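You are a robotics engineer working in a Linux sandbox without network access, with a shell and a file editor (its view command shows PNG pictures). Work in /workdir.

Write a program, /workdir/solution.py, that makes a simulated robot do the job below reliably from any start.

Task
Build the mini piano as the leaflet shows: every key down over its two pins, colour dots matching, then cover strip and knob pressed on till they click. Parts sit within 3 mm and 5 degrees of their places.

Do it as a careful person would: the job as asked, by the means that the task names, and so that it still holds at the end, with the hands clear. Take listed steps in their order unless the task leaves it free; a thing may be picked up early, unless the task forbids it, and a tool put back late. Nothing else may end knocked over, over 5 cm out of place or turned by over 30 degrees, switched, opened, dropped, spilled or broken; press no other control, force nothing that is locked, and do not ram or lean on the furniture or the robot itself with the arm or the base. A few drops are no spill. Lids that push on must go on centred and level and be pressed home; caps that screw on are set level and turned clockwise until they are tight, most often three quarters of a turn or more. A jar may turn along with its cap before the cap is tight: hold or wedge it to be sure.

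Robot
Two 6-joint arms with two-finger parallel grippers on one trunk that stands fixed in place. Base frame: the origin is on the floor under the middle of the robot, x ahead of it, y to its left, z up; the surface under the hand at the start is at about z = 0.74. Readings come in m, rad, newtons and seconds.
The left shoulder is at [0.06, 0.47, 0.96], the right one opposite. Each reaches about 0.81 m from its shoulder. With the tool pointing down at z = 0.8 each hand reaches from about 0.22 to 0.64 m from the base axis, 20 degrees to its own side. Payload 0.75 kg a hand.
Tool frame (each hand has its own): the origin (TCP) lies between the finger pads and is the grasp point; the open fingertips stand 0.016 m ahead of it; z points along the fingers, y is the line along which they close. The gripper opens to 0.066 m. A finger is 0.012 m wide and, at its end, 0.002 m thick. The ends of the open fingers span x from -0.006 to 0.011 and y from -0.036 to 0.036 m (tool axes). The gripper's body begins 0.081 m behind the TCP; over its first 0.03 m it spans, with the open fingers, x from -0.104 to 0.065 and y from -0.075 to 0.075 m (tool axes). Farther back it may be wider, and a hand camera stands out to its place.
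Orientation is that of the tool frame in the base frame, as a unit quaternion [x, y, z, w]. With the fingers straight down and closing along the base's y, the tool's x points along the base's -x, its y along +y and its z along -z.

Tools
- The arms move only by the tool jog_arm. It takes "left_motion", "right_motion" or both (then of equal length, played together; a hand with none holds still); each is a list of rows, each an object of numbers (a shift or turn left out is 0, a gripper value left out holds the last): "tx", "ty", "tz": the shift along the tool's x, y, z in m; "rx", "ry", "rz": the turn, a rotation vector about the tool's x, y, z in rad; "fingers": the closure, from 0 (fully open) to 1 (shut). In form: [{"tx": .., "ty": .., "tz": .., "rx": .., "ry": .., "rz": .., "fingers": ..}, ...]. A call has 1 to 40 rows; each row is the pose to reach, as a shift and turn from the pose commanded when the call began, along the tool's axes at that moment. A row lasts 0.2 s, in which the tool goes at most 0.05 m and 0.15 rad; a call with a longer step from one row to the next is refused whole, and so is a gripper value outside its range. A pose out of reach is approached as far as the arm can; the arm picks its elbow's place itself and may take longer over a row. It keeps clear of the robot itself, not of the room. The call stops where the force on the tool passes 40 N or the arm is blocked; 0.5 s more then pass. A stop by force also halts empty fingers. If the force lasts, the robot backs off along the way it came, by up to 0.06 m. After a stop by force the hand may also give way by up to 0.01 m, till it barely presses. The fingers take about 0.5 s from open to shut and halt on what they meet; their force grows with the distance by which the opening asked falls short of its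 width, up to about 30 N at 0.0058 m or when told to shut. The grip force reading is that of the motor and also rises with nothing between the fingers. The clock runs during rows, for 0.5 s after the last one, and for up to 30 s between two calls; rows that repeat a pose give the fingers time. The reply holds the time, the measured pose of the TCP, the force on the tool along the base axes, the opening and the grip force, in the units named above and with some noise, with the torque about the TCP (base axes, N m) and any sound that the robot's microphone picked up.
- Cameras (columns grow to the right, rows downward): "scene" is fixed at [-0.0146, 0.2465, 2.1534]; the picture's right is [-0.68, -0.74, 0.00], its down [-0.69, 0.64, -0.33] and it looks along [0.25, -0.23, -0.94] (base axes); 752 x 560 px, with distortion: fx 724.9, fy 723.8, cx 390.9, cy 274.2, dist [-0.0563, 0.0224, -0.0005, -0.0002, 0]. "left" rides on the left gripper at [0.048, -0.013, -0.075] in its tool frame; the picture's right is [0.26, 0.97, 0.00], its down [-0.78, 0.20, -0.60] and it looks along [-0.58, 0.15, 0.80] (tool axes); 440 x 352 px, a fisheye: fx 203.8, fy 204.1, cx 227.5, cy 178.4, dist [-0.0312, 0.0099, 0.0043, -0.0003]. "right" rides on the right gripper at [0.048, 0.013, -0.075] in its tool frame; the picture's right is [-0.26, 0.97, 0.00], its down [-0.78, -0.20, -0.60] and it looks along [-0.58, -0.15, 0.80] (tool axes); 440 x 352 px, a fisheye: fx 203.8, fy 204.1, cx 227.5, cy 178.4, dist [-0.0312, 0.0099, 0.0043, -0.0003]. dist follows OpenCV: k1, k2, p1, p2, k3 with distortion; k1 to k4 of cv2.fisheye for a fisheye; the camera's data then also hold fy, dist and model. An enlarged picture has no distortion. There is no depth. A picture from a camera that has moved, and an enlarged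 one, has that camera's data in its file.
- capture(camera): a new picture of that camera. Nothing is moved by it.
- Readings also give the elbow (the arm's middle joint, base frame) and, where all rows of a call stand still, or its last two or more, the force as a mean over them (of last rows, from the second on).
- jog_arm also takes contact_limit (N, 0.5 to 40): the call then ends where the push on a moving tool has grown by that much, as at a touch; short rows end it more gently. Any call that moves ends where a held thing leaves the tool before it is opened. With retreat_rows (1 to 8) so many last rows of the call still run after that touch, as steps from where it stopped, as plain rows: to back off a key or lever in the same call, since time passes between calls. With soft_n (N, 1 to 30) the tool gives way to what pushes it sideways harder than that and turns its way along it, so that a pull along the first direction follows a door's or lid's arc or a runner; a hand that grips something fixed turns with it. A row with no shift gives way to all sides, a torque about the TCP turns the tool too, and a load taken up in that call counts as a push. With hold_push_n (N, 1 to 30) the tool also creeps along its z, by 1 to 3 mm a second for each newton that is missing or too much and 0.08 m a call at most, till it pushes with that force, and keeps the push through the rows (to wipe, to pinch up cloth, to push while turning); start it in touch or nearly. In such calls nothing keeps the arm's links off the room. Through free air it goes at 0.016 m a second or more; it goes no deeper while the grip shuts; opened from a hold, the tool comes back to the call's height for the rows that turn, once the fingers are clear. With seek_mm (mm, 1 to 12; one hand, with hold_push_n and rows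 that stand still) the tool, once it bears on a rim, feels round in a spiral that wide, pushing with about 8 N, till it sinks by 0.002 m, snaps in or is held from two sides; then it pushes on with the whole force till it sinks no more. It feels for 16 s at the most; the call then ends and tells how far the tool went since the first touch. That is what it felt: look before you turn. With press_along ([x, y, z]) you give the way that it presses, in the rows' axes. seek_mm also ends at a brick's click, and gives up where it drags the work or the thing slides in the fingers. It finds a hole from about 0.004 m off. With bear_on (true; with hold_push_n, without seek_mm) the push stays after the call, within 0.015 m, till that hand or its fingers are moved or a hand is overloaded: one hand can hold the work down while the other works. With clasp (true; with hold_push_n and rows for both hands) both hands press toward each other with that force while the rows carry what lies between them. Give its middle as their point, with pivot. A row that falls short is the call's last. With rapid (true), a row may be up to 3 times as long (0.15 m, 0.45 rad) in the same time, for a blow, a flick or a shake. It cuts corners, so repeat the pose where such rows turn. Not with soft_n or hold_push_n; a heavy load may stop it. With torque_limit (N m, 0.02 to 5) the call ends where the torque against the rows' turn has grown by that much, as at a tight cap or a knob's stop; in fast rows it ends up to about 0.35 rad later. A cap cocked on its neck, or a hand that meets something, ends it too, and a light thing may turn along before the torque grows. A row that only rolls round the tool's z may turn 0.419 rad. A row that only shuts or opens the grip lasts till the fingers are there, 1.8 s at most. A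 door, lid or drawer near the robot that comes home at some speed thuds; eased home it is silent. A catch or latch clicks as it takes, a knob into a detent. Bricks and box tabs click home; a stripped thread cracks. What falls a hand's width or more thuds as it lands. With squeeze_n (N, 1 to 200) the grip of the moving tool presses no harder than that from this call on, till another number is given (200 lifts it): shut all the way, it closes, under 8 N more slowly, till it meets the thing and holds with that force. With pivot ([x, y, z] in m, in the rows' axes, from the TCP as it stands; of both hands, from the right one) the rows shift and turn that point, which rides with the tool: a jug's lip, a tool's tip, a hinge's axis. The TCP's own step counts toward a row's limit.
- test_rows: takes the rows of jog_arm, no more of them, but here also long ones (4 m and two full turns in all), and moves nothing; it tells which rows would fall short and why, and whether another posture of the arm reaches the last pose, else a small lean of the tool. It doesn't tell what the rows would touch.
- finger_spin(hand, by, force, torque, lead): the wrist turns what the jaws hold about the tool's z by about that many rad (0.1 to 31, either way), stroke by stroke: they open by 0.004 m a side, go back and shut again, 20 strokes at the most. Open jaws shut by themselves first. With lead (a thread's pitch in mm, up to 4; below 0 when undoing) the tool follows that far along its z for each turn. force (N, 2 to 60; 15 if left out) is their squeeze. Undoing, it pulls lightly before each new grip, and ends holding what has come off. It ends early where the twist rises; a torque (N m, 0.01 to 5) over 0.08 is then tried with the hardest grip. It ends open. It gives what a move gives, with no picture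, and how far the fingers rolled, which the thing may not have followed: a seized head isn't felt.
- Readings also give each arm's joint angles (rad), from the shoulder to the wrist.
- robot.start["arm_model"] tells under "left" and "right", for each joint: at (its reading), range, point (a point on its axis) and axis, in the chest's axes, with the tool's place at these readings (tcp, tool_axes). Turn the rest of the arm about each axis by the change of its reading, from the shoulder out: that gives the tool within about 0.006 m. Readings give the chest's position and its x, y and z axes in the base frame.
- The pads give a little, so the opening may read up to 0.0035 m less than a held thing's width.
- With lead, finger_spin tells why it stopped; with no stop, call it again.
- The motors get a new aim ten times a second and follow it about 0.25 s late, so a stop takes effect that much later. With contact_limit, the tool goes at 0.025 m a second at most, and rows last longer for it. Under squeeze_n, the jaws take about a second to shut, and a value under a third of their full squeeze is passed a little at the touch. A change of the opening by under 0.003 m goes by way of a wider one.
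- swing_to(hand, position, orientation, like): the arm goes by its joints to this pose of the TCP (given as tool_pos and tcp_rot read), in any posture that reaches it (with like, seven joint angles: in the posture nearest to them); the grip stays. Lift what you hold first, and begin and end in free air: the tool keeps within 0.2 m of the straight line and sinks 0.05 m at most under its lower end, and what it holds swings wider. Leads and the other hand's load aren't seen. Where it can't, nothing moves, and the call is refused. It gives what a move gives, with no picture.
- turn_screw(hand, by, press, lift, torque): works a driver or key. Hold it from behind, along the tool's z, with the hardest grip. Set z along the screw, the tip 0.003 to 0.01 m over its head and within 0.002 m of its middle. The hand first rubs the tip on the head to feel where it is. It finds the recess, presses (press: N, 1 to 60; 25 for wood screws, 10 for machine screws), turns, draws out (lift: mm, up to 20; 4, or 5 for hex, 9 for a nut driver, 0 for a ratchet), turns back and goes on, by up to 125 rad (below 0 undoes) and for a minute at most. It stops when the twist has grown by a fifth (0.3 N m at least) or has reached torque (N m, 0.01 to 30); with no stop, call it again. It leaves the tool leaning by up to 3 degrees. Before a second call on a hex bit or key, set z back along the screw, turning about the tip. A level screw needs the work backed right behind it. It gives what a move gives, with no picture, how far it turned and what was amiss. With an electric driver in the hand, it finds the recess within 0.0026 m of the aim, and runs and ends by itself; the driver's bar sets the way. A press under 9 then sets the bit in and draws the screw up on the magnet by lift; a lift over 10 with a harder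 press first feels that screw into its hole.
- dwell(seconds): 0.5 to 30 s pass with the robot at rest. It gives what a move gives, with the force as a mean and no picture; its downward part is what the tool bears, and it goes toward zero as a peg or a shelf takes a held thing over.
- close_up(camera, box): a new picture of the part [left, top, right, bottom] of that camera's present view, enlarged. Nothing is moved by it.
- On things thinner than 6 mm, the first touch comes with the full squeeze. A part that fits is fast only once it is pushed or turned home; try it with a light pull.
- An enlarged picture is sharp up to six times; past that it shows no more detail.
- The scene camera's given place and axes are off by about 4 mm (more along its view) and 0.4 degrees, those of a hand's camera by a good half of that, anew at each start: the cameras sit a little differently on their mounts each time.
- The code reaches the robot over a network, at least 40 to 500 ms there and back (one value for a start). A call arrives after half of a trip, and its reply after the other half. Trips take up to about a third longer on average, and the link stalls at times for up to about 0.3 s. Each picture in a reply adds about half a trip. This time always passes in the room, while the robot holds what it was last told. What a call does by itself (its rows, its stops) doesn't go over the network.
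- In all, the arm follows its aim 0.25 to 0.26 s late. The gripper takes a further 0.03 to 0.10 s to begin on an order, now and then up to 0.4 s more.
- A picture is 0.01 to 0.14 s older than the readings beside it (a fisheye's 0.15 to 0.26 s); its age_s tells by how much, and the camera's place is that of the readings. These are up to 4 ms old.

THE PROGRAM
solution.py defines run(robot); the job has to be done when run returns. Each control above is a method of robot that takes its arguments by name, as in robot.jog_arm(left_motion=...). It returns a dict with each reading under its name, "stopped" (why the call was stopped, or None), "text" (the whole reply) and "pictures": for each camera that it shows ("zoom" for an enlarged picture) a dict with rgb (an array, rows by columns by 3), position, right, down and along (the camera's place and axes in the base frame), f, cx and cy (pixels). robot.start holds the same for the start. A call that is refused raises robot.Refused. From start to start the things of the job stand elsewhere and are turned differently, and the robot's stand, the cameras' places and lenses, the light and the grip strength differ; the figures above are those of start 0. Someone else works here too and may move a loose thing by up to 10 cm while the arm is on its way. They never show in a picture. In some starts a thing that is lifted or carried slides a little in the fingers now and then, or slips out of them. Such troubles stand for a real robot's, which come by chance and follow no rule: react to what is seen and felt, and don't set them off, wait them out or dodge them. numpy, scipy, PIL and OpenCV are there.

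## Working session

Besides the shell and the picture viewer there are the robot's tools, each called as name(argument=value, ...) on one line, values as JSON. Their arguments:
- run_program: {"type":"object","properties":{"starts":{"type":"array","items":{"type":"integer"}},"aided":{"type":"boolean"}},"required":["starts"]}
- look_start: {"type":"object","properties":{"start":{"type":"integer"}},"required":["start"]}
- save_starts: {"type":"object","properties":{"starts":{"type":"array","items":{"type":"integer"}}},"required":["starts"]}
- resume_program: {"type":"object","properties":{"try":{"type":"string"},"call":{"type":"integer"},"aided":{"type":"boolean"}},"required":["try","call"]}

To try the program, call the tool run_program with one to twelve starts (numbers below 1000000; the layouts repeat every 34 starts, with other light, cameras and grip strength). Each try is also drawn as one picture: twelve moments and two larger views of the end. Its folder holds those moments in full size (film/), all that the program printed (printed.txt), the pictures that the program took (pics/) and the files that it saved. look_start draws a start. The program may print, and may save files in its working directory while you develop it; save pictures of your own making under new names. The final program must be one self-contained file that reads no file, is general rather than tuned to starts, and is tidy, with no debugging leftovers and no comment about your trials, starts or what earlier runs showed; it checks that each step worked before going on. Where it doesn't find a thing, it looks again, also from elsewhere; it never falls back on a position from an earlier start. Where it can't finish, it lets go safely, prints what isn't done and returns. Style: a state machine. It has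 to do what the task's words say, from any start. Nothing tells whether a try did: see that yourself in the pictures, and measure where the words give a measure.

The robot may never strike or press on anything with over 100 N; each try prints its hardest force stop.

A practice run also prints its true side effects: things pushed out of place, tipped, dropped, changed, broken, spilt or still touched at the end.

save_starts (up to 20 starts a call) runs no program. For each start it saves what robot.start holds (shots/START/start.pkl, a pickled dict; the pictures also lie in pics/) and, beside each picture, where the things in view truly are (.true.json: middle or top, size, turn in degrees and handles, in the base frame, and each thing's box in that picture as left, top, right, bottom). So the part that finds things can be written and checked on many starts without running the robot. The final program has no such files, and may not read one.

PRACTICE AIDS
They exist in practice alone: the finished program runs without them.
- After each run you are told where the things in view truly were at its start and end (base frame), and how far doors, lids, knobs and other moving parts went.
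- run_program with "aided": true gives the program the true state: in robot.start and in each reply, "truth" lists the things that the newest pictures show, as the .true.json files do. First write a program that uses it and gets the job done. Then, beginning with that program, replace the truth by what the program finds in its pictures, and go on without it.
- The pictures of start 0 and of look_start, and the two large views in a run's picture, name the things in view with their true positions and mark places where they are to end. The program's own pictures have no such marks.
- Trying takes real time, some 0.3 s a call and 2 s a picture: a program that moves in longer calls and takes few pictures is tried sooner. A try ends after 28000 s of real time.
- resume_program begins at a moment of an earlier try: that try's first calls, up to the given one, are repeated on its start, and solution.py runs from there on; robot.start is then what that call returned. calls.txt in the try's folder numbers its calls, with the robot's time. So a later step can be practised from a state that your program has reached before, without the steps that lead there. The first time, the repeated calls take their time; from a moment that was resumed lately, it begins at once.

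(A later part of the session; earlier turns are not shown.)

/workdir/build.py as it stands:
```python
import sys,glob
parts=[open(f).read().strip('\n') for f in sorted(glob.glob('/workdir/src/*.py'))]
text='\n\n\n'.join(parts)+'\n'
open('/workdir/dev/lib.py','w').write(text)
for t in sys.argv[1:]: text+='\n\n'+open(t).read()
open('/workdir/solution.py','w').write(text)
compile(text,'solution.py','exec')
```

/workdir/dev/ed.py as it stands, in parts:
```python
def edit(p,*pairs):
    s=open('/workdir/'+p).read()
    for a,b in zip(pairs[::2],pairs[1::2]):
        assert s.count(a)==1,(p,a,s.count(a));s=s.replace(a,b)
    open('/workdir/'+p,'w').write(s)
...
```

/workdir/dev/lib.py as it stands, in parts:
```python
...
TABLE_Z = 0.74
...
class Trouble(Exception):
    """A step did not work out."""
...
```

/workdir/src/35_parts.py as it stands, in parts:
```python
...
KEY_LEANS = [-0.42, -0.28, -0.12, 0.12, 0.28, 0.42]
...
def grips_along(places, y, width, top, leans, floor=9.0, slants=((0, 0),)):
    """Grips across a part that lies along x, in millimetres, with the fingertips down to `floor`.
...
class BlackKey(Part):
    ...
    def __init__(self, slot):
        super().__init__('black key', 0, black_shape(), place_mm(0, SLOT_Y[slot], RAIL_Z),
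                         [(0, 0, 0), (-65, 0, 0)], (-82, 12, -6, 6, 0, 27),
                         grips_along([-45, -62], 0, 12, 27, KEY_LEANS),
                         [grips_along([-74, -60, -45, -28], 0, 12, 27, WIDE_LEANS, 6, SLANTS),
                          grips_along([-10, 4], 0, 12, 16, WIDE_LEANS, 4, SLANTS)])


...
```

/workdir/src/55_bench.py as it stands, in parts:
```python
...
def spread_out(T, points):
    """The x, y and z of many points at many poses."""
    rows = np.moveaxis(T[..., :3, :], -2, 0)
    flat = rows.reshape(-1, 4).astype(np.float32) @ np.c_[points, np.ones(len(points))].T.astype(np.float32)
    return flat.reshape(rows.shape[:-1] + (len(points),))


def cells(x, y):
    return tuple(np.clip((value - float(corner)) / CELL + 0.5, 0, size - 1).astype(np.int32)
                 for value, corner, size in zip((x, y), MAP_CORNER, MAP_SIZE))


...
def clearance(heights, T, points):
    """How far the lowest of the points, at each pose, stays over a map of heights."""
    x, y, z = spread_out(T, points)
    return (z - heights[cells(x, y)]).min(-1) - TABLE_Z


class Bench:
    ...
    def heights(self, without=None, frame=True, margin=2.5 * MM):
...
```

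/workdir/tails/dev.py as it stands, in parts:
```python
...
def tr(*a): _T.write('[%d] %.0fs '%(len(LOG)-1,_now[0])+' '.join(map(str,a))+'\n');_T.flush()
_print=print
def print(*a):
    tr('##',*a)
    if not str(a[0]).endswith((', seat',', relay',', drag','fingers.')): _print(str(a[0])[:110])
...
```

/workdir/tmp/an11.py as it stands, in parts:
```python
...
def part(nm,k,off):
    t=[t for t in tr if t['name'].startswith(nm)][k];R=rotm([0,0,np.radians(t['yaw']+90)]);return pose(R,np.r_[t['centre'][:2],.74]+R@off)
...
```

```bash
cd /workdir; cat src/60_planner.py src/65_survey.py src/70_moves.py; cat tails/dev.py
```

```text
# ---------------------------------------------------------------- choosing arms, grips and spots

HOVER = 0.06
RELAY_COST, DETOUR_COST = 3.0, 7.0


def meets_base(arm, q):
    """Whether the robot would refuse postures: it keeps the open hand off its base plate."""
    T = arm.shoulder @ forward(q) @ TCP_TO_TIP
    near = T[..., 0, 3] < BASE_PLATE_X + 0.16
    x, _, z = spread_out(T[near], hand_points(FULL_OPENING))
    near[near] = np.maximum(x - BASE_PLATE_X, z - TABLE_Z - BASE_PLATE_HEIGHT).min(-1) < 3 * MM
    return near


def strain(arm, T):
    """How awkward it is for an arm to come down to poses; infinite where it cannot."""
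    cost = np.full(T.shape[:-2], np.inf)
    wrist = T[..., :3, 3] - T[..., :3, 2] * (WRIST_TO_TCP + TCP_TO_TIP[2, 3])
    near = np.linalg.norm(wrist - arm.shoulder[:3, 3], axis=-1) < 0.63
    low, high = arm.solve(T[near]), arm.solve(shift(z=HOVER) @ T[near])
    able = arm.allows(low, 1) & arm.allows(high, 1)
    able[able] = ~meets_base(arm, low[able])
    over = lambda value, easy, span: np.maximum(0, (value - easy) / span) ** 2
    cost[near] = np.where(able, over(-high[:, 2], -0.95, 0.4) + over(-low[:, 4], -0.55, 0.3)
                          + over(np.abs(low[:, 5]), 2.75, 0.25), np.inf)
    return cost


def grip_costs(arm, part, where, grips, heights):
    """For each of the part's poses and each grip: the least cost over its symmetries, and the tip's pose."""
    T = where[..., None, None, :, :] @ (part.turns @ grips['tip'][:, None])
    cost = strain(arm, T) + grips['cost'][:, None]
    for opening in np.unique(grips['opening']):
        able = np.isfinite(cost) & (grips['opening'] == opening)[:, None]
        room = clearance(heights, T[able], hand_points(opening))
        cost[able] += np.where(room > 1 * MM, np.maximum(0, 1 - room / (4 * MM)), np.inf)
    best = cost.argmin(-1)[..., None]
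    return np.take_along_axis(cost, best, -1)[..., 0], np.take_along_axis(T, best[..., None, None], -3)[..., 0, :, :]


class Plan:
    """An arm brings a part from `source` to `goal`. The `way` is 'seat', 'relay' or 'drag'."""

    def __init__(self, cost, way, arm, part, grip, take, put):
        self.cost, self.way, self.arm, self.part = cost, way, arm, part
        self.grip, self.opening = grip['tip'].copy(), grip['opening']
        self.source, self.goal = take @ inverse(self.grip), put @ inverse(self.grip)


def seat_costs(bench, arm, part, grips):
    cost, T = grip_costs(arm, part, bench.frame @ part.seat, grips, bench.heights(part, frame=False))
    poor_view = isinstance(part, BlackKey) & (grips['tip'][:, 0, 0] < 0)
    return 2 * cost - grips['cost'] + 0.7 * poor_view, T


def direct_plans(bench, arms, part):
    for arm in arms:
        take_cost, take = grip_costs(arm, part, part.pose, part.grips, bench.heights(part))
        put_cost, put = seat_costs(bench, arm, part, part.grips)
        best = np.argmin(take_cost + put_cost)
        yield Plan(take_cost[best] + put_cost[best], 'seat', arm, part, part.grips[best], take[best], put[best])


def spare_room(bench, part, spots):
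    """How much bare table there is round the part at each of the poses."""
    free = bench.bare | (grown(footprint(apply(part.pose, part.corners)), 0.015) > 0)
    free &= bench.heights(part, margin=0) == 0
    room = cv2.distanceTransform(free.astype(np.uint8), cv2.DIST_L2, 5) * CELL
    ends = (part.length - part.width) / 2 + 4 * MM
    axis = part.middle + np.linspace(-ends, ends, 9)[:, None] * (1, 0, 0)
    return room[cells(*spread_out(spots, axis)[:2])].min(-1) - part.width / 2


def onward_costs(bench, arms, part, spots):
    """The cost of getting the part from each of the spots to its seat."""
    heights = bench.heights(part)
    return np.min([(grip_costs(arm, part, spots, part.grips, heights)[0]
                    + np.minimum(seat_costs(bench, arm, part, part.grips)[0], DETOUR_COST)).min(-1)
                   for arm in arms], 0)


class Relay:
    """Free spots on the table from which a part can go on to its seat."""

    def __init__(self, bench, arms, part):
        self.part, self.heights = part, bench.heights(part)
        x, y = bench.frame[:2, 3]
        yaws = np.arange(24 // len(part.turns)) * np.pi / 12
        spots = upright(*grid(np.arange(0.22, x + 0.17, 0.018), y + np.arange(-0.33, 0.45, 0.018), yaws).T)
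        spots = spots @ shift(*-part.middle[:2])
        room = spare_room(bench, part, spots)
        spots, room = spots[room > 9 * MM], room[room > 9 * MM]
        costs = onward_costs(bench, arms, part, spots) + np.maximum(0, 2 - room / (10 * MM))
        self.spots, self.costs = spots[np.isfinite(costs)], costs[np.isfinite(costs)]

    def plans(self, arm, grips, take, take_cost):
        """The best plan, if any, for an arm that takes the part with one of the grips."""
        if len(grips) and len(self.spots):
            put_cost, put = grip_costs(arm, self.part, self.spots, grips, self.heights)
            way = np.linalg.norm(put[..., :3, 3] - take[:, :3, 3], axis=-1)
            cost = RELAY_COST + self.costs[:, None] + put_cost - grips['cost'] + take_cost + 2 * way
            spot, grip = np.unravel_index(cost.argmin(), cost.shape)
            yield Plan(cost[spot, grip], 'relay', arm, self.part, grips[grip], take[grip], put[spot, grip])


def relay_plans(bench, arms, part):
    relay = Relay(bench, arms, part)
    for arm in arms:
        cost, take = grip_costs(arm, part, part.pose, part.spare_grips, relay.heights)
        kinds = (part.spare_grips['tip'][:, 0, [0, 2, 3]] / (9, 0.4, 0.06) + (0.5, 0, 0)).round()
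        order = np.argsort(cost)[:np.isfinite(cost).sum()]
        few = order[np.sort(np.unique(kinds[order], axis=0, return_index=True)[1])[:12]]
        yield from relay.plans(arm, part.spare_grips[few], take[few], cost[few])


def drag_plans(bench, arms, part):
    """Plans that slide a flat part, under the open fingertips, out of a place where it cannot be gripped."""
    y, yaw, lean = grid(np.array([-0.3, 0, 0.3]) * part.width, [-np.pi / 2, np.pi / 2], np.arange(-2, 3) / 4).T
    grips = np.zeros(len(y), GRIP)
    grips['tip'] = hand_down(np.c_[0 * y, y, part.height + 5.2 * MM * np.abs(lean)], yaw, lean)
    grips['opening'], grips['cost'] = FULL_OPENING, np.abs(lean) + 30 * np.abs(y)
    moves = grid(np.arange(-0.08, 0.081, 0.004), np.arange(-0.2, 0.21, 0.025), [-0.16, -0.08, 0, 0.08, 0.16])
    path = upright(*np.moveaxis(np.r_[part.pose[:2, 3], yaw_of(part.pose)] + moves * [[[0.6]], [[1]]], -1, 0))
    free = (spare_room(bench, part, path) > [[0], [5 * MM]]).all(0)
    spots = path[1, free]
    onward = np.max([onward_costs(bench, arms, part, shift(x) @ spots) for x in (-4 * MM, 4 * MM)], 0)
    onward += np.linalg.norm(moves[free] * (10, 10, 3), axis=1)
    for arm in arms if free.any() else ():
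        take_cost, take = grip_costs(arm, part, part.pose, grips, bench.heights(part))
        grip = take_cost.argmin()
        put = spots @ inverse(part.pose) @ take[grip]
        cost = RELAY_COST + 1 + take_cost[grip] + onward + strain(arm, put)
        yield Plan(cost.min(), 'drag', arm, part, grips[grip], take[grip], put[cost.argmin()])


def cheapest(plans):
    return min((plan for plan in plans if np.isfinite(plan.cost)), key=lambda plan: plan.cost, default=None)


def next_plan(bench, arms, parts):
    """A plan for one of the parts; those that can go straight to their seats come first."""
    direct = [list(direct_plans(bench, arms, part)) for part in parts]
    for plan in filter(None, map(cheapest, direct)):
        if plan.cost < RELAY_COST + 1:
            return plan
    for part, plans in zip(parts, direct):
        plans += relay_plans(bench, arms, part)
        if isinstance(part, Cover):
            plans += drag_plans(bench, arms, part)
        if cheapest(plans):
            return cheapest(plans)
    return None
# ---------------------------------------------------------------- taking stock of the table

HALF_TURNS = np.arange(24) * np.pi / 24
FRAME_PATTERN = ([(-78, 78, 81, 126), (-78, 78, -126, -111), (72, 80, -110, 80)], [(-55, 30, -95, 65)],
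                 [(-78, 78, 140, 150), (-78, 78, -150, -140), (94, 104, -120, 120)])
ON_TABLE = (0.01, 0.01, 0.001, 0.004, 0.004, 0.1)
NEAR_TABLE = (0.01, 0.01, 0.004, 0.008, 0.008, 0.1)
SAME, FLIP = np.eye(4), pose(about(2, np.pi))


def level(T):
    return upright(*T[:2, 3], yaw_of(T))


def large_patches(mask, area):
    count, labels, stats, _ = cv2.connectedComponentsWithStats(mask.astype(np.uint8))
    return [labels == i for i in range(1, count) if stats[i, cv2.CC_STAT_AREA] * CELL ** 2 > area]


class Survey:
    """Finds things in one picture. `enlarge`, if given, makes a closer picture of a box of it."""

    def __init__(self, bench, view, camera, covers, enlarge=None):
        self.bench, self.view, self.camera, self.covers, self.enlarge = bench, view, camera, covers, enlarge
        self.top = TopView(view, camera, 15 * MM, covers)

    def closer(self, point):
        """The best picture to be had of a point, and that camera's pose."""
        if self.enlarge is None:
            return self.view, self.camera
        local = apply(inverse(self.camera), point)
        half = np.array([0.26, 0.195]) * self.view.f[0] / np.linalg.norm(local)
        middle = np.clip(self.view.pixels(local), half, self.view.size - 1 - half)
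        view = self.enlarge(np.r_[middle - half, middle + half].round().astype(int).tolist())
        return view, view.T

    def measure(self, view, camera, shape, poses, span=12 * MM):
        """The share and the pose of the best fit near any of the poses."""
        covers = [planes @ inverse(self.camera) @ camera for planes in self.covers]
        spread = ON_TABLE if self.enlarge else NEAR_TABLE
        fit = best_of(search(view, shape, inverse(camera) @ T, (span, span, 0, 0, 0, 0.1), spread, covers)
                      for T in poses)
        in_sight = len(seen_edges(view, shape, fit.T)[0])
        return fit.share * min(1, 1.8 * fit.count / (in_sight + 1)), level(camera @ fit.T)

    def find_frame(self):
        red = TopView(self.view, self.camera, 40 * MM, self.covers).red()
        for spot in islice(peaks(red, FRAME_PATTERN, np.arange(48) * np.pi / 24, 0.25, (100, 100)), 3):
            share, T = self.measure(*self.closer(spot[:3, 3]), self.bench.piano(),
                                    [spot @ shift(*-FRAME_MIDDLE[:2])], 0.015)
            if share > 0.5:
                self.bench.frame = T
                return True
        return False

    def table(self):
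        """The bare table round the frame."""
        wide = cv2.morphologyEx((self.top.bare & (self.bench.fixed == 0)).astype(np.uint8), cv2.MORPH_OPEN, disc(0.015))
        patches = [patch for patch in large_patches(wide, 0.002) if MAP_XY[patch, 0].max() > self.bench.frame[0, 3] - 0.12]
        return np.any(patches + [footprint(self.bench.frame_corners())], 0)

    def map_surroundings(self):
        """Enters the walls to the right and behind, and the leaflets that lean back on the table."""
        top, bench = self.top, self.bench
        table = MAP_XY[self.table()]
        walls = (MAP_XY[..., 1] < table[:, 1].min()) | (MAP_XY[..., 0] > table[:, 0].max())
        bench.fixed = np.maximum(bench.fixed, 1.0 * (walls & top.seen))
        paper = ((top.light > 0.25) & (top.tint < 0.3) & top.seen & ~walls).astype(np.float32)
        for patch in large_patches(cv2.blur(paper, (24, 24)) > 0.42, 0.015):
            sheet = footprint(MAP_XY[patch])
            if not (sheet & footprint(bench.frame_corners())).any():
                behind = np.cumsum(sheet, 0) > 0
                bench.fixed = np.maximum(bench.fixed, np.minimum(0.26, 1.6 * CELL * np.cumsum(behind, 0)))

    def candidates(self, feature, pattern, yaws, least, apart, most):
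        """Likely spots that lie in the open, and not where a part is already known to be."""
        bench = self.bench
        shut = (bench.fixed > BASE_PLATE_HEIGHT) | footprint(bench.frame_corners())
        shut |= np.linalg.norm(MAP_XY - bench.frame[:2, 3], axis=-1) > 0.65
        for part in bench.missing():
            if part.pose is not None:
                shut |= grown(footprint(apply(part.pose, part.corners)), 6 * MM) > 0
        border = grid(np.linspace(-1, 1, 9), (-1, 1), [0]) * (pattern[0][0][1], pattern[1][0][3], 0) * MM
        spots = islice(peaks(feature * ~shut, pattern, yaws, least, apart), 4 * most + 4)
        return islice((spot for spot in spots if self.top.bare[cells(*spread_out(spot, border)[:2])].mean() > 0.35
                       and all(np.hypot(*(point - spot[:3, 3])[:2]) > 0.02 for point in bench.false_spots)), 2 * most + 2)

    def find_white_keys(self, wanted):
        top, found = self.top, []
        feature = np.maximum(top.white() * top.ramp(-top.tint, -0.4, -0.25),
                             top.ramp(top.tint, 0.2, 0.4) * (1 - top.red()))
        for spot in self.candidates(feature, bar_pattern(126, 11, 14), HALF_TURNS, 0.4, (100, 16), len(wanted)):
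            view, camera = self.closer(spot[:3, 3])
            index, dot = read_dot(view, inverse(camera) @ spot)
            for key in [key for key in wanted if key.index == index]:
                T = spot @ shift(*dot[:2]) @ (FLIP if dot[0] > 0 else SAME) @ place_mm(109, -head_offset(index), 0)
                found.append((*self.measure(view, camera, key.shape, [T], 6 * MM), key))
            if sum(share > 0.85 for share, _, _ in found) >= len(wanted):
                break
        for share, T, key in sorted(found, key=lambda item: item[0]):
            if share > 0.55:
                key.pose = T

    def find_alike(self, wanted, feature, pattern, yaws, least, apart, poses, least_share):
        """Gives the best places found to parts of one kind, from left to right."""
        part, found = wanted[0], []
        for spot in self.candidates(feature, pattern, yaws, least, apart, len(wanted)):
            found.append(self.measure(*self.closer(spot[:3, 3]), part.shape,
                                      [spot @ turn @ shift(*-part.middle[:2]) for turn in poses]))
            if sum(share > 0.8 for share, _ in found) >= len(wanted):
                break
        best = []
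        for share, T in sorted(found, key=lambda item: -item[0]):
            if share > least_share and all(np.linalg.norm(apply(T - other, part.middle)) > 0.01 for other in best):
                best.append(T)
        for part, T in zip(wanted, sorted(best[:len(wanted)], key=lambda T: -T[1, 3])):
            part.pose = T

    def find_parts(self):
        top, bench = self.top, self.bench
        bench.seen |= top.seen
        bench.bare[top.seen] = self.table()[top.seen]
        unfound = lambda kind: [part for part in bench.unfound() if isinstance(part, kind)]
        if unfound(WhiteKey):
            self.find_white_keys(unfound(WhiteKey))
        if unfound(Cover):
            self.find_alike(unfound(Cover), top.red(), bar_pattern(216, 30, 14), HALF_TURNS, 0.3, (150, 40), [SAME], 0.5)
        if unfound(Knob):
            self.find_alike(unfound(Knob), top.white(), bar_pattern(9, 9, 8), [0], 0.3, (20, 20), [SAME], 0.7)
        if unfound(BlackKey):
            self.find_alike(unfound(BlackKey), top.dark(), bar_pattern(88, 12, 14), HALF_TURNS, 0.12, (75, 20),
                            [SAME, FLIP], 0.7)
# ---------------------------------------------------------------- getting about

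LOOK_RAY = np.array([-np.sin(0.26), 0, np.cos(0.26)])
TRAVEL_ROOM = 0.025


def travel(bench, arm, T, load=None, held=None, **how):
    """Takes the hand to T over whatever is on the table, with a part `load` at pose `held` in it."""
    start, goal, points = arm.q, arm.posture(T), hand_points(FULL_OPENING)
    if load is not None:
        points = np.r_[points, apply(held, load.corners), apply(held, (load.corners + load.middle * (1, 0, 0)) / 2)]
    heights = bench.heights(load, margin=0.012)
    room = lambda q: clearance(heights, arm.tip(q), points).min()
    needed = min(TRAVEL_ROOM, room(start), room(goal)) - 4 * MM
    up, down = arm.raised(start, 0.05), arm.raised(goal, 0.05)
    middle = (start + goal) / 2
    middle[1:5] = backward(hand_down((0.36, 0, -0.02), np.pi))[1:5]
    best, most = None, -np.inf
    for stops in ([], [up], [down], [up, down], [up, middle, down]):
        postures = [start] + stops + [goal]
        least = min(room(route(a, b, 0.02)) for a, b in zip(postures, postures[1:]))
        if least > most:
            best, most = stops, least
        if least > needed:
            break
    for q in best:
        arm.move_joints(q, exact=False, opening=how.get('opening'))
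    arm.move_joints(goal, **how)


def viewpoints(bench, arm, point, nearest):
    """Poses from which the hand's camera has a point in plain view, and a cost for each."""
    yaw, lean, distance = grid(np.arange(16) * np.pi / 8, [-0.7, -0.5, -0.3, -0.1, 0.1, 0.3, 0.5],
                               nearest + np.array([0, 0.04, 0.09, 0.15])).T
    T = hand_down((0, 0, 0), yaw, lean)
    T[:, :3, 3] = point - (T[:, :3, :3] @ (arm.mount[:3, 3] + distance[:, None] * LOOK_RAY)[..., None])[..., 0]
    q = arm.solve(T)
    able = arm.allows(q, 3) & (clearance(bench.heights(margin=0.035), T, hand_points(FULL_OPENING)) > 0.05)
    able &= T[:, 0, 3] > BASE_PLATE_X + 0.06
    steepness = -(T[:, :3, :3] @ LOOK_RAY)[:, 2]
    return T, np.where(able, 10 * (distance - nearest) + 3 * (1 - steepness), np.inf)
import pickle,time,traceback,functools
np.set_printoptions(precision=1,suppress=True,linewidth=200)
_T=open('trace.txt','w');LOG=[];FITS=[];_now=[0]
def tr(*a): _T.write('[%d] %.0fs '%(len(LOG)-1,_now[0])+' '.join(map(str,a))+'\n');_T.flush()
_print=print
def print(*a):
    tr('##',*a)
    if not str(a[0]).endswith((', seat',', relay',', drag','fingers.')): _print(str(a[0])[:110])
class Rec:
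    def __init__(s,robot): s.robot=robot;s.start=robot.start;s.Refused=robot.Refused
    def __getattr__(s,n):
        def f(**k):
            r=getattr(s.robot,n)(**k); LOG.append((n,k,r));_now[0]=r.get('t',_now[0])
            x=[l for l in r.get('text','').split('\n') if l.startswith(('heard','stopped')) or 'short by' in l]
            if x and n!='test_rows': tr('!!',x)
            return r
        return f
_vi=View.__init__
def _vi2(s,p): _vi(s,p);s.index=len(LOG)-1
View.__init__=_vi2
_search=search
def search(view,*a,**k):
    f=_search(view,*a,**k)
    if hasattr(f,'uv'): FITS.append((view.index,f.uv.astype(np.float32),f.matched,f.T,f.share))
    return f
def _wrap(cls,name,post):
    g=getattr(cls,name)
    @functools.wraps(g)
    def f(s,*a,**k):
        pre={n:getattr(s,n,None) for n in ('held','part_here','frame_here','errors','mount','q')};r=g(s,*a,**k);post(s,r,pre,*a);return r
    setattr(cls,name,f)
def _tw(a,b): return twist_between(a,b)*1e3
_wrap(Builder,'sight',lambda s,f,p,*a:tr(' sight %.2f/%d'%(f.share,f.count),_tw(s.part_here,s.arm.camera()@f.T),'tip',(inverse(s.arm.camera()@f.T)@s.arm.tip()-s.plan.grip)[:3,3]*1e3))
_wrap(Builder,'follow_load',lambda s,f,p,*a:tr(' load %.2f/%d'%(f.share,f.count),_tw(p['held'],s.held),'at',inverse(s.held)[:3,3]*1e3,'w %.1f'%(s.arm.opening*1e3)))
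_wrap(Builder,'follow_frame',lambda s,f,p,*a:tr(' frame %.2f/%d'%(f.share,f.count),_tw(p['frame_here'],s.arm.camera()@f.T)))
_wrap(Builder,'hole_errors',lambda s,e,p,*a:tr(' ERR',None if e is None else e.ravel()*1e3))
_wrap(Arm,'find_fingertips',lambda s,e,p,*a:tr(' tips',e,_tw(inverse(p['mount']),inverse(s.mount))))
_wrap(Arm,'calibrate',lambda s,e,p,f,T,*a:tr(' cal %.2f'%f.share,_tw(T,s.tip(errors=p['errors'])@s.mount@f.T),'->',_tw(T,s.camera()@f.T)))
_ref=refutes
def refutes(view,shape,new,old,covers):
    a,b=support(view,shape,new.T,old.T,covers),support(view,shape,old.T,new.T,covers)
    if a>3 or old.share<.6: tr('  rival %d:%d %.2f:%.2f'%(a,b,new.share,old.share),_tw(old.T,new.T))
    return _ref(view,shape,new,old,covers)
MOVES=[]
_wrap(Arm,'move_joints',lambda s,e,p,goal,*a:MOVES.append((len(LOG)-1,s.side,p['q'],goal,s.q)))
_wrap(Survey,'find_parts',lambda s,e,p:tr(' unfound',[q.name for q in s.bench.unfound()]))
_wrap(Survey,'measure',lambda s,e,p,v,c,sh,*a:tr('   meas %d %.2f'%(len(sh.edges),e[0]),e[1][:2,3]*1e3))
def _state(s,r,p):
    if r: tr('->',r.__name__,*(['cost %.1f grip'%s.plan.cost,s.plan.grip[:3,3]*1e3,'z',s.plan.grip[:3,2]*10,'x',np.sign(s.plan.grip[0,0]),'src',s.plan.source[:2,3]*1e3,'goal',s.plan.goal[:2,3]*1e3] if r.__name__=='approach' else []))
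    if r and HOOK: HOOK(s,r)
HOOK=None
for _n in [n for n in 'survey choose approach grasp drag set_down check_spot line_up find_frame_again lower press release check_seat recover inspect right_part unstick finish'.split() if hasattr(Builder,n)]: _wrap(Builder,_n,_state)
def _dump(robot):
    L=[(n,k,{a:({c:{**p,'rgb':cv2.imencode('.jpg',np.asarray(p['rgb']),[1,97])[1]} for c,p in b.items()} if a=='pictures' and b else b) for a,b in r.items()}) for n,k,r in LOG]
    pickle.dump((robot.start,L),open('log.pkl','wb'));pickle.dump(FITS,open('fits.pkl','wb'));pickle.dump(MOVES,open('moves.pkl','wb'))
MOST_TROUBLES=8
def run(robot):
    try: Builder(Rec(robot)).run()
    except Exception: _print(''.join(traceback.format_exc().splitlines(True)[-7:]))
    _print('t %.0f cpu %.0f calls %d'%(_now[0],time.process_time(),len(LOG)));_dump(robot)
```

```bash
cd /workdir; ls runs | tail -5; cat runs/017_start4/printed.txt; cat tmp/plan1.py; cat tmp/show.py; cat tmp/zoom.py; cat tmp/re1.py; cat dev/dbg.py; nproc; free -g
```

```text
016_start28
016_start3
016_start33
016_start7
017_start4
Trouble in lower: the black key does not go over its pins
Trouble in lower: the black key does not go over its pins
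Trouble in lower: the black key does not go over its pins
Trouble in lower: the black key does not go over its pins
Trouble in lower: the black key does not go over its pins
Trouble in lower: the black key does not go over its pins
Trouble in lower: the black key does not go over its pins
Not fitted: black key, black key, red key, orange key, yellow key, green key, teal key, blue key, purple key, pink key, cover strip, knob.
t 1372 cpu 161 calls 670
import sys,time; sys.path.insert(0,'/workdir/dev')
from layouts import *
for s in map(int,sys.argv[1:]):
    B=bench_of(s);R=Fake(load('shots/%d/start.pkl'%s));arms=[Arm(R,'right'),Arm(R,'left')];out=[];t0=time.time();n=0
    for p in B.parts:
        if p.pose is None: p.placed=True
    while B.missing():
        due=[p for p in B.due() if p.handlings<5];due.sort(key=lambda p:-p.handlings)
        P=next_plan(B,arms,due) if due else None
        if P is None: out.append('STUCK '+B.due()[0].name);B.due()[0].placed=True;continue
        p=P.part;p.handlings+=1;c=P.grip[:3,1];n+=1
        if P.way!='seat' or P.cost>2.5 or P.arm.side=='left': out.append('%s%s:%s%.0f%s'%(P.arm.side[0].upper(),P.way[0],p.name[:3],P.cost,'/%.1f,%.1f'%(abs(c[2]),abs(c[0])) if abs(c[1])<.999 and P.way!='drag' else ''))
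        if P.way=='seat': p.placed=True
        else: p.pose=P.goal
    print(s,n,'%.0fs'%(time.time()-t0),' '.join(out),flush=True)
import sys; sys.path.insert(0,'/workdir/dev')
from dbg import *
d,st,log=load_run(sys.argv[1]);F=load(d+'/fits.pkl');cols=int(sys.argv[2]);scale=float(sys.argv[3]);ims=[]
for a in sys.argv[4:]:
    i=int(a.strip('r'));v=picture(log[i]);fs=[]
    for k,uv,m,T,sh in F:
        if k==i and 'r' not in a: fs.append(type('f',(),dict(uv=uv,matched=m)))
    im=draw(v,fs[-3:],scale*440/v.size[0]);im=cv2.copyMakeBorder(im,0,max(0,round(352*scale)-im.shape[0]),0,0,0)[:round(352*scale),:round(440*scale)];cv2.putText(im,a,(4,18),0,.6,(255,255,0),2);ims.append(im)
save('/workdir/tmp/a.png',tile(ims,cols))
import sys; sys.path.insert(0,'/workdir/dev')
from dbg import *
d,st,log=load_run(sys.argv[1]);F=load(d+'/fits.pkl');x0,y0,x1,y1=map(int,sys.argv[2].split(','));sc=float(sys.argv[3]);ims=[]
for a in sys.argv[4:]:
    i=int(a.strip('r'));v=picture(log[i]);fs=[type('f',(),dict(uv=uv,matched=m)) for k,uv,m,T,sh in F if k==i and 'r' not in a]
    im=draw(v,fs[:1],sc,.6)[int(y0*sc):int(y1*sc),int(x0*sc):int(x1*sc)].copy();cv2.putText(im,a,(4,18),0,.6,(255,255,0),2);ims.append(im)
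save('/workdir/tmp/a.png',tile(ims,len(ims)))
# replay of in-hand tracking on logged pictures: python3 tmp/re1.py RUN first_index... (index of the last sighting before each grasp)
import sys,re; sys.path.insert(0,'/workdir/dev')
from layouts import *
d,st,log=load_run(sys.argv[1]);F=load(d+'/fits.pkl');T=open(d+'/trace.txt').read().split('\n');R=Fake(st);A={s:Arm(R,s) for s in ('left','right')};P=make_parts()[0]
b=Builder.__new__(Builder);b.bench=Bench();b.bench.frame=shift(5,5,0);b.part=P;done=set();out=''
for l in T:
    m=re.match(r'\[(\d+)\] \S+ +(\S+)',l)
    if not m: continue
    i,w=int(m[1]),m[2]
    if i>int(sys.argv[2]): break
    if w=='->' and 'approach' in l: first=True;print(out);out=l[l.index('grip'):l.index('src')];grip=np.array(re.findall(r'-?\d+\.\d*',l[l.index('grip'):])[:3],float);loads=0
    if w not in('sight','load','tips'): continue
    side=log[i][1]['camera'];a=b.arm=A[side];a.read([x[2] for x in log[:i] if 'left_grip_width' in x[2]][-1]);v=picture(log[i])
    if w=='tips': a.find_fingertips(v);continue
    if w=='sight' and not loads:
        if first:
            own=[f for f in F if f[0]==i][0][3];b.part_here=a.camera()@own
        f=b.sight(v,.016 if first else 0);dd=twist_between(b.part_here,a.camera()@f.T)*1e3;b.part_here=a.camera()@f.T;first=False;held=inverse(a.tip())@b.part_here;out+=' S%.2f'%f.share+str(dd[[0,2,4]].round().astype(int))
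    if w=='load':
        if not loads:
            G=inverse(held).copy();G[:3,1]=(0,np.sign(G[1,1]),0);G[1,3]=0;b.gripped=b.held=squared_up(held,G)[0];out+='\n   '+str(inverse(b.held)[:3,3]*1e3)
        old=b.gripped
        try: f=b.follow_load(v,np.r_[.001,.0015,.001,0,0,0] if not loads else np.zeros(6))
        except Trouble as e: print(e);continue
        if not loads: b.gripped=b.held
        loads+=1
        if loads<7 or b.gripped is not old: out+=' %.2f'%f.share+str(twist_between(old,b.held)[:3]*1e3).replace(' ',',').replace(',,',',')
print(out)
import sys,pickle; sys.path.insert(0,'/workdir/dev')
from lib import *
np.set_printoptions(precision=1,suppress=True,linewidth=200)
def draw(view,fits=(),scale=2,gain=.7,covers=()):
    im=(255*(view.rgb/255)**gain).astype(np.uint8)
    if covers:
        g=grid(np.linspace(-1.2,1.2,300),np.linspace(-1,1,250));a=np.linalg.norm(g,axis=1,keepdims=True)+1e-9;P=np.c_[g/a*np.sin(a),np.cos(a)]*.3
        uv=view.pixels(P[hidden(P,np.zeros(3),covers)]);uv=uv[view.shows(uv)].round().astype(int);im[uv[:,1],uv[:,0],2]=160
    im=cv2.resize(im,None,fx=scale,fy=scale,interpolation=cv2.INTER_CUBIC)
    for f,col in zip(fits,[(0,255,255),(0,255,0),(255,255,0)]*9):
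        if not hasattr(f,'uv'): continue
        for u,ok in zip(f.uv,f.matched): cv2.circle(im,tuple(np.round(((u+.5)*scale-.5)*8).astype(int)),8,col if ok else (255,0,255),-1,cv2.LINE_AA,3)
    return im
def save(path,rgb): cv2.imwrite(path,np.ascontiguousarray(rgb[:,:,::-1]))
def tile(ims,cols):
    ims=list(ims);ims+=[0*ims[0]]*(-len(ims)%cols);return np.vstack([np.hstack(ims[i:i+cols]) for i in range(0,len(ims),cols)])
def load(p): return pickle.load(open(p,'rb'))
def load_run(tag):
    import glob
    d=sorted(glob.glob('/workdir/runs/%s*'%tag))[0];st,log=load(d+'/log.pkl')
    return d,st,log
def picture(entry):
    p=dict(list(entry[2]['pictures'].values())[0])
    if p['rgb'].ndim<3: p['rgb']=cv2.imdecode(p['rgb'],1)
    return View(p)
2
               total        used        free      shared  buff/cache   available
Mem:               3           0           3           0           0           3
Swap:              0           0           0
```

```bash
cd /workdir; cat dev/ed.py; cat dev/layouts.py; python3 - <<'E'
import sys; sys.path.insert(0,'dev')
from ed import *
edit('src/35_parts.py',"grips_along([-45, -62], 0, 12, 27, KEY_LEANS)","grips_along([-45], 0, 12, 27, KEY_LEANS)")
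edit('tails/dev.py',"r=getattr(s.robot,n)(**k); LOG.append((n,k,r));","r=getattr(s.robot,n)(**k); LOG.append((n,k,_small(r)));",
"class Rec:","def _small(r): return {a:({c:{**p,'rgb':cv2.imencode('.jpg',np.asarray(p['rgb']),[1,97])[1]} for c,p in b.items()} if a=='pictures' and b else b) for a,b in r.items()}\nclass Rec:",
"    L=[(n,k,{a:({c:{**p,'rgb':cv2.imencode('.jpg',np.asarray(p['rgb']),[1,97])[1]} for c,p in b.items()} if a=='pictures' and b else b) for a,b in r.items()}) for n,k,r in LOG]\n","    L=LOG\n",
"_print('t %.0f cpu %.0f calls %d'%(_now[0],time.process_time(),len(LOG)))","_print('t %.0f cpu %.0f calls %d mem %d'%(_now[0],time.process_time(),len(LOG),__import__('resource').getrusage(0).ru_maxrss/1e3))")
E
python3 build.py tails/dev.py; export OMP_NUM_THREADS=1; (/usr/bin/time -v python3 tmp/plan1.py $(seq 0 16) > tmp/p1.txt 2>&1 &  python3 tmp/plan1.py $(seq 17 33) > tmp/p2.txt 2>&1; wait); grep -v '^\s' tmp/p1.txt | cut -c1-220; grep Maxim tmp/p1.txt; cut -c1-220 tmp/p2.txt
```

```text
def edit(p,*pairs):
    s=open('/workdir/'+p).read()
    for a,b in zip(pairs[::2],pairs[1::2]):
        assert s.count(a)==1,(p,a,s.count(a));s=s.replace(a,b)
    open('/workdir/'+p,'w').write(s)
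def between(p,a,b,new):
    s=open('/workdir/'+p).read();i=s.index(a);j=s.index(b,i) if b else len(s);open('/workdir/'+p,'w').write(s[:i]+new+s[j:])
import json
from dbg import *
exec(open('/workdir/tails/aid.py').read().split('FITS')[0])
def things(s):
    tr=[]
    for cam in ('scene','left','right'):
        for t in json.load(open('/workdir/shots/%d/pics/000_%s.true.json'%(s,cam)))['things']:
            if not any(t['name']==u['name'] and t['centre']==u['centre'] for u in tr): tr.append(t)
    return tr
def bench_of(s):
    tr=things(s);B=Bench();f=[t for t in tr if 'frame' in t['name']]
    if f: B.frame=truth_pose(f[0])
    else:
        st=load('/workdir/shots/%d/start.pkl'%s);v=View(st['pictures']['scene']);red=TopView(v,v.T,.046);red=red.red()
        k=(stamp([(-78,78,81,126),(-78,78,-126,-111),(72,80,-110,80)],0));sc=cv2.filter2D(red,-1,k)
        c=max([(x,y) for x in (.363,.413,.463) for y in (-.082,-.132,-.182,-.232)],key=lambda c:grown(sc,.008)[cells(*np.array(c))]);B.frame=upright(c[0]+.0565,c[1]-.015,0)
    bl=sorted([t for t in tr if t['name'].startswith('black')],key=lambda t:-t['centre'][1])
    for p in B.parts:
        m=[bl.pop(0)] if p.step==0 and bl else [t for t in tr if t['name'].split('-')[0].replace('volume ','').split()[0]==p.name.split()[0] and p.step]
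        p.pose=truth_pose(m[0]) if m else None
    cx,cy=B.frame[:2,3]-(.0565,-.015);X,Y=np.moveaxis(MAP_XY,-1,0)
    B.fixed=np.maximum(B.fixed,(Y<cy-.55)*1.);B.fixed=np.maximum(B.fixed,np.clip((X-cx-.225)*1.6,0,.26)*(abs(Y-cy)<.24))
    B.bare=(B.fixed==0)&(Y<.3)
    return B
class Fake:
    def __init__(s,st): s.start=st
bash: line 130: /usr/bin/time: No such file or directory
17 21 12s Ls:bla2 Lr:bla4 Lr:bla7/0.4,0.0 Ls:red1 Lr:yel7/0.3,0.0 Lr:gre4 Lr:blu4 Lr:pur4
18 21 17s Lr:bla4 Lr:bla3 Rr:bla5/0.3,0.0 Lr:yel6 Lr:gre3 Lr:pur4
19 20 8s Ls:bla2 Lr:bla4 Rr:bla5/0.1,0.0 Ls:red1 Lr:yel6/0.1,0.0 Lr:gre3 Lr:pur7/0.0,0.2
20 21 15s Lr:bla5 Lr:bla4 Rr:bla4/0.1,0.0 Lr:yel4 Lr:gre3 Lr:pur4
21 22 13s Lr:bla4 Lr:bla4 Lr:bla6/0.1,0.0 Lr:red3 Lr:yel4 Lr:gre3 Lr:pur5
22 19 7s Ls:bla0 Ls:bla1 Lr:bla5 Ls:red0 Ls:yel0 Lr:gre3 Lr:pur3 Rd:cov6
23 22 12s Lr:bla4 Lr:bla4 Lr:bla5 Lr:red4 Lr:yel4 Lr:gre3 Lr:pur6/0.3,0.0
24 22 11s Ls:bla2 Lr:bla4 Lr:bla4 Ls:red1 Lr:yel4 Lr:gre3 Lr:blu4/0.1,0.0 Lr:pur3 Rd:cov6
25 21 11s Lr:bla4 Lr:bla6/0.3,0.0 Rr:bla6/0.4,0.0 Lr:yel4 Lr:gre4 Lr:pur4
26 21 8s Ls:bla2 Lr:bla4 Lr:bla4 Ls:red1 Rr:ora4/0.1,0.0 Lr:yel8/0.4,0.0 Lr:gre4 Lr:pur4
27 21 6s Lr:bla4 Lr:bla4 Lr:bla5 Lr:yel4 Lr:gre3 Lr:pur4
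28 20 7s Lr:bla4 Lr:bla4 Ls:red3 Lr:yel4 Lr:gre3 Lr:pur4
29 20 6s Ls:bla3 Lr:bla4 Lr:bla4 Ls:red1 Lr:yel5 Lr:gre3 Lr:pur4
30 22 8s Ls:bla3 Lr:bla5 Lr:bla5 Ls:red1 Rr:ora5/0.1,0.0 Lr:yel4 Lr:gre4 Lr:blu3 Lr:pur4
31 19 5s Lr:bla4 Lr:bla4 Ls:red1 Lr:yel4 Lr:pur4
32 22 12s Lr:bla4 Lr:bla4 Lr:bla3 Lr:yel3 Lr:gre3 Lr:blu4/0.1,0.0 Lr:pur5
33 20 10s Lr:bla4 Lr:bla5 Lr:yel4 Lr:gre3 Lr:pur4
```

```bash
cd /workdir; export OMP_NUM_THREADS=1; cat >> tmp/plan1.py <<'E'
import resource; print('mem',resource.getrusage(0).ru_maxrss/1e3)
E
(python3 tmp/plan1.py $(seq 0 8) > tmp/p1.txt 2>&1 &  python3 tmp/plan1.py $(seq 9 16) > tmp/p2.txt 2>&1; wait); cut -c1-220 tmp/p1.txt tmp/p2.txt; cat tails/aid.py | head -30
```

```text
0 19 8s Lr:yel4 Lr:gre3 Lr:pur3 Rr:cov5/0.2,0.0
1 21 8s Lr:bla4 Lr:bla4 Lr:bla5 Lr:yel4 Lr:gre3 Lr:pur4
2 21 12s Lr:bla4 Lr:bla3 Rr:ora4/0.1,0.0 Lr:yel3 Lr:gre3 Lr:pur5
3 21 9s Ls:bla2 Lr:bla5 Lr:bla7/0.3,0.0 Ls:red1 Lr:yel4 Lr:gre4 Lr:blu3 Lr:pur4
4 22 11s Lr:bla4 Lr:bla4 Rr:bla6/0.3,0.0 Lr:red3 Lr:yel4 Lr:gre3 Lr:pur4
5 19 9s Lr:bla4 Lr:bla6/0.1,0.0 Lr:yel4 Lr:gre3
6 21 12s Lr:bla4 Lr:bla4 Rr:bla5/0.3,0.0 Lr:yel8/0.4,0.0 Lr:gre3 Lr:pur4
7 20 7s Ls:bla3 Lr:bla4 Rr:bla8/0.4,0.0 Ls:red1 Lr:yel4 Lr:gre4 Lr:pur4
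8 22 11s Lr:bla4 Lr:bla3 Lr:bla5 Rr:bla5/0.3,0.0 Lr:yel4 Lr:gre3 Lr:pur4
mem 316.692
9 22 11s Ls:bla3 Lr:bla4 Lr:bla7/0.3,0.0 Ls:red1 Rr:ora5/0.1,0.0 Lr:yel4 Lr:gre4 Lr:blu4 Lr:pur4
10 18 4s Ls:bla1 Ls:bla4 Lr:bla4 Ls:red0 Ls:yel1 Lr:gre4 Lr:pur3
11 18 6s Lr:bla4 Lr:yel4 Rr:blu3
12 22 11s Lr:bla6/0.3,0.0 Lr:bla4 Rr:bla7/0.4,0.0 Ls:red1 Lr:yel4 Lr:gre4 Lr:blu3 Lr:pur4
13 21 13s Lr:bla4 Lr:bla3 Lr:bla4 Lr:yel4 Lr:gre3 Lr:pur4
14 21 11s Lr:bla4 Lr:bla4 Ls:red1 Lr:yel4 Lr:gre3 Lr:blu3 Lr:pur3
15 21 8s Lr:bla7/0.4,0.0 Lr:bla4 Lr:bla4 Ls:red1 Lr:yel4 Lr:gre4 Lr:pur4
16 20 6s Ls:bla2 Lr:bla4 Lr:bla4 Ls:red1 Lr:yel4 Lr:gre4 Lr:pur4
mem 299.54
def truth_pose(t):
    yaw=np.radians(t['yaw']+90);n=t['name']
    T=upright(t['centre'][0],t['centre'][1],yaw)
    if n=='piano frame': return T@shift(.0565,-.015)
    if n.startswith('black'): return T@shift(.035)
    if 'dot' in n: return T@shift(.0555,-head_offset(list(DOTS).index(n.split('-')[0]))*MM)
    if n.startswith('cover'): return T@pose(about(2,np.pi/2))
    return T
FITS=[]
_init=Fit.__init__
def _logged(s,view,shape,T,covers=(),*a,**k):
    _init(s,view,shape,T,covers,*a,**k)
    if hasattr(s,'uv'): FITS.append((getattr(view,'index',-1),s.uv.astype(np.float32),s.matched,s.T,s.share))
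Fit.__init__=_logged
_look=Arm.look
def _look2(s):
    v=_look(s);v.index=len(s.robot.log)-1;return v
Arm.look=_look2
def _save(s,name='log.pkl'): pickle.dump((s.start,s.log),open(name,'wb'));pickle.dump(FITS,open('fits.pkl','wb'))
Rec.save=_save
```

```bash
cd /workdir; export OMP_NUM_THREADS=1; python3 - <<'E'
import sys; sys.path.insert(0,'dev')
from ed import *
edit('src/55_bench.py','''    x, y, z = spread_out(T, points)
    return (z - heights[cells(x, y)]).min(-1) - TABLE_Z
''','''    batches = (spread_out(some, points) for some in np.array_split(T, len(T) // 4000 + 1))
    return np.concatenate([(z - heights[cells(x, y)]).min(-1) for x, y, z in batches]) - TABLE_Z
''')
edit('tails/dev.py','''MOST_TROUBLES=8
''','''MOST_TROUBLES=10
def _guard(name):
    g=getattr(Builder,name)
    @functools.wraps(g)
    def f(s):
        try: return g(s)
        except (Trouble,s.robot.Refused): raise
        except Exception as e:
            tr('CRASH',traceback.format_exc());raise Trouble('CRASH '+repr(e))
    setattr(Builder,name,f)
for _n in [n for n in 'survey choose approach grasp drag set_down check_spot line_up find_frame_again lower press release check_seat recover inspect right_part unstick finish'.split() if hasattr(Builder,n)]: _guard(_n)
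def HOOK(s,r):
    if r.__name__=='choose' and s.part is not None and not s.part.placed and s.part.handlings>=4:
        print('DEV skip',s.part.name);s.part.placed=True
''')
E
python3 build.py tails/dev.py; grep -n "clearance(" src/*.py; python3 tmp/plan1.py 0 4 22; cat > tmp/tr.sh <<'E'
#!/bin/bash
# summary of a run's trace: states and prints only
for d in /workdir/runs/$1*; do echo "== $d"; grep -E '##|!!|CRASH' $d/trace.txt | sed -E 's/ ## / /; s/ arm,//; s/ key:/:/' | cut -c1-${2:-90} | tr '\n' ';'; echo; done
E
chmod +x tmp/tr.sh
```

```text
src/55_bench.py:47:def clearance(heights, T, points):
src/60_planner.py:36:        room = clearance(heights, T[able], hand_points(opening))
src/70_moves.py:13:    room = lambda q: clearance(heights, arm.tip(q), points).min()
src/70_moves.py:38:    able = arm.allows(q, 3) & (clearance(bench.heights(margin=0.035), T, hand_points(FULL_OPENING)) > 0.05)
0 19 7s Lr:yel4 Lr:gre3 Lr:pur3 Rr:cov5/0.2,0.0
4 22 9s Lr:bla4 Lr:bla4 Rr:bla6/0.3,0.0 Lr:red3 Lr:yel4 Lr:gre3 Lr:pur4
22 19 5s Ls:bla0 Ls:bla1 Lr:bla5 Ls:red0 Ls:yel0 Lr:gre3 Lr:pur3 Rd:cov6
mem 230.004
```

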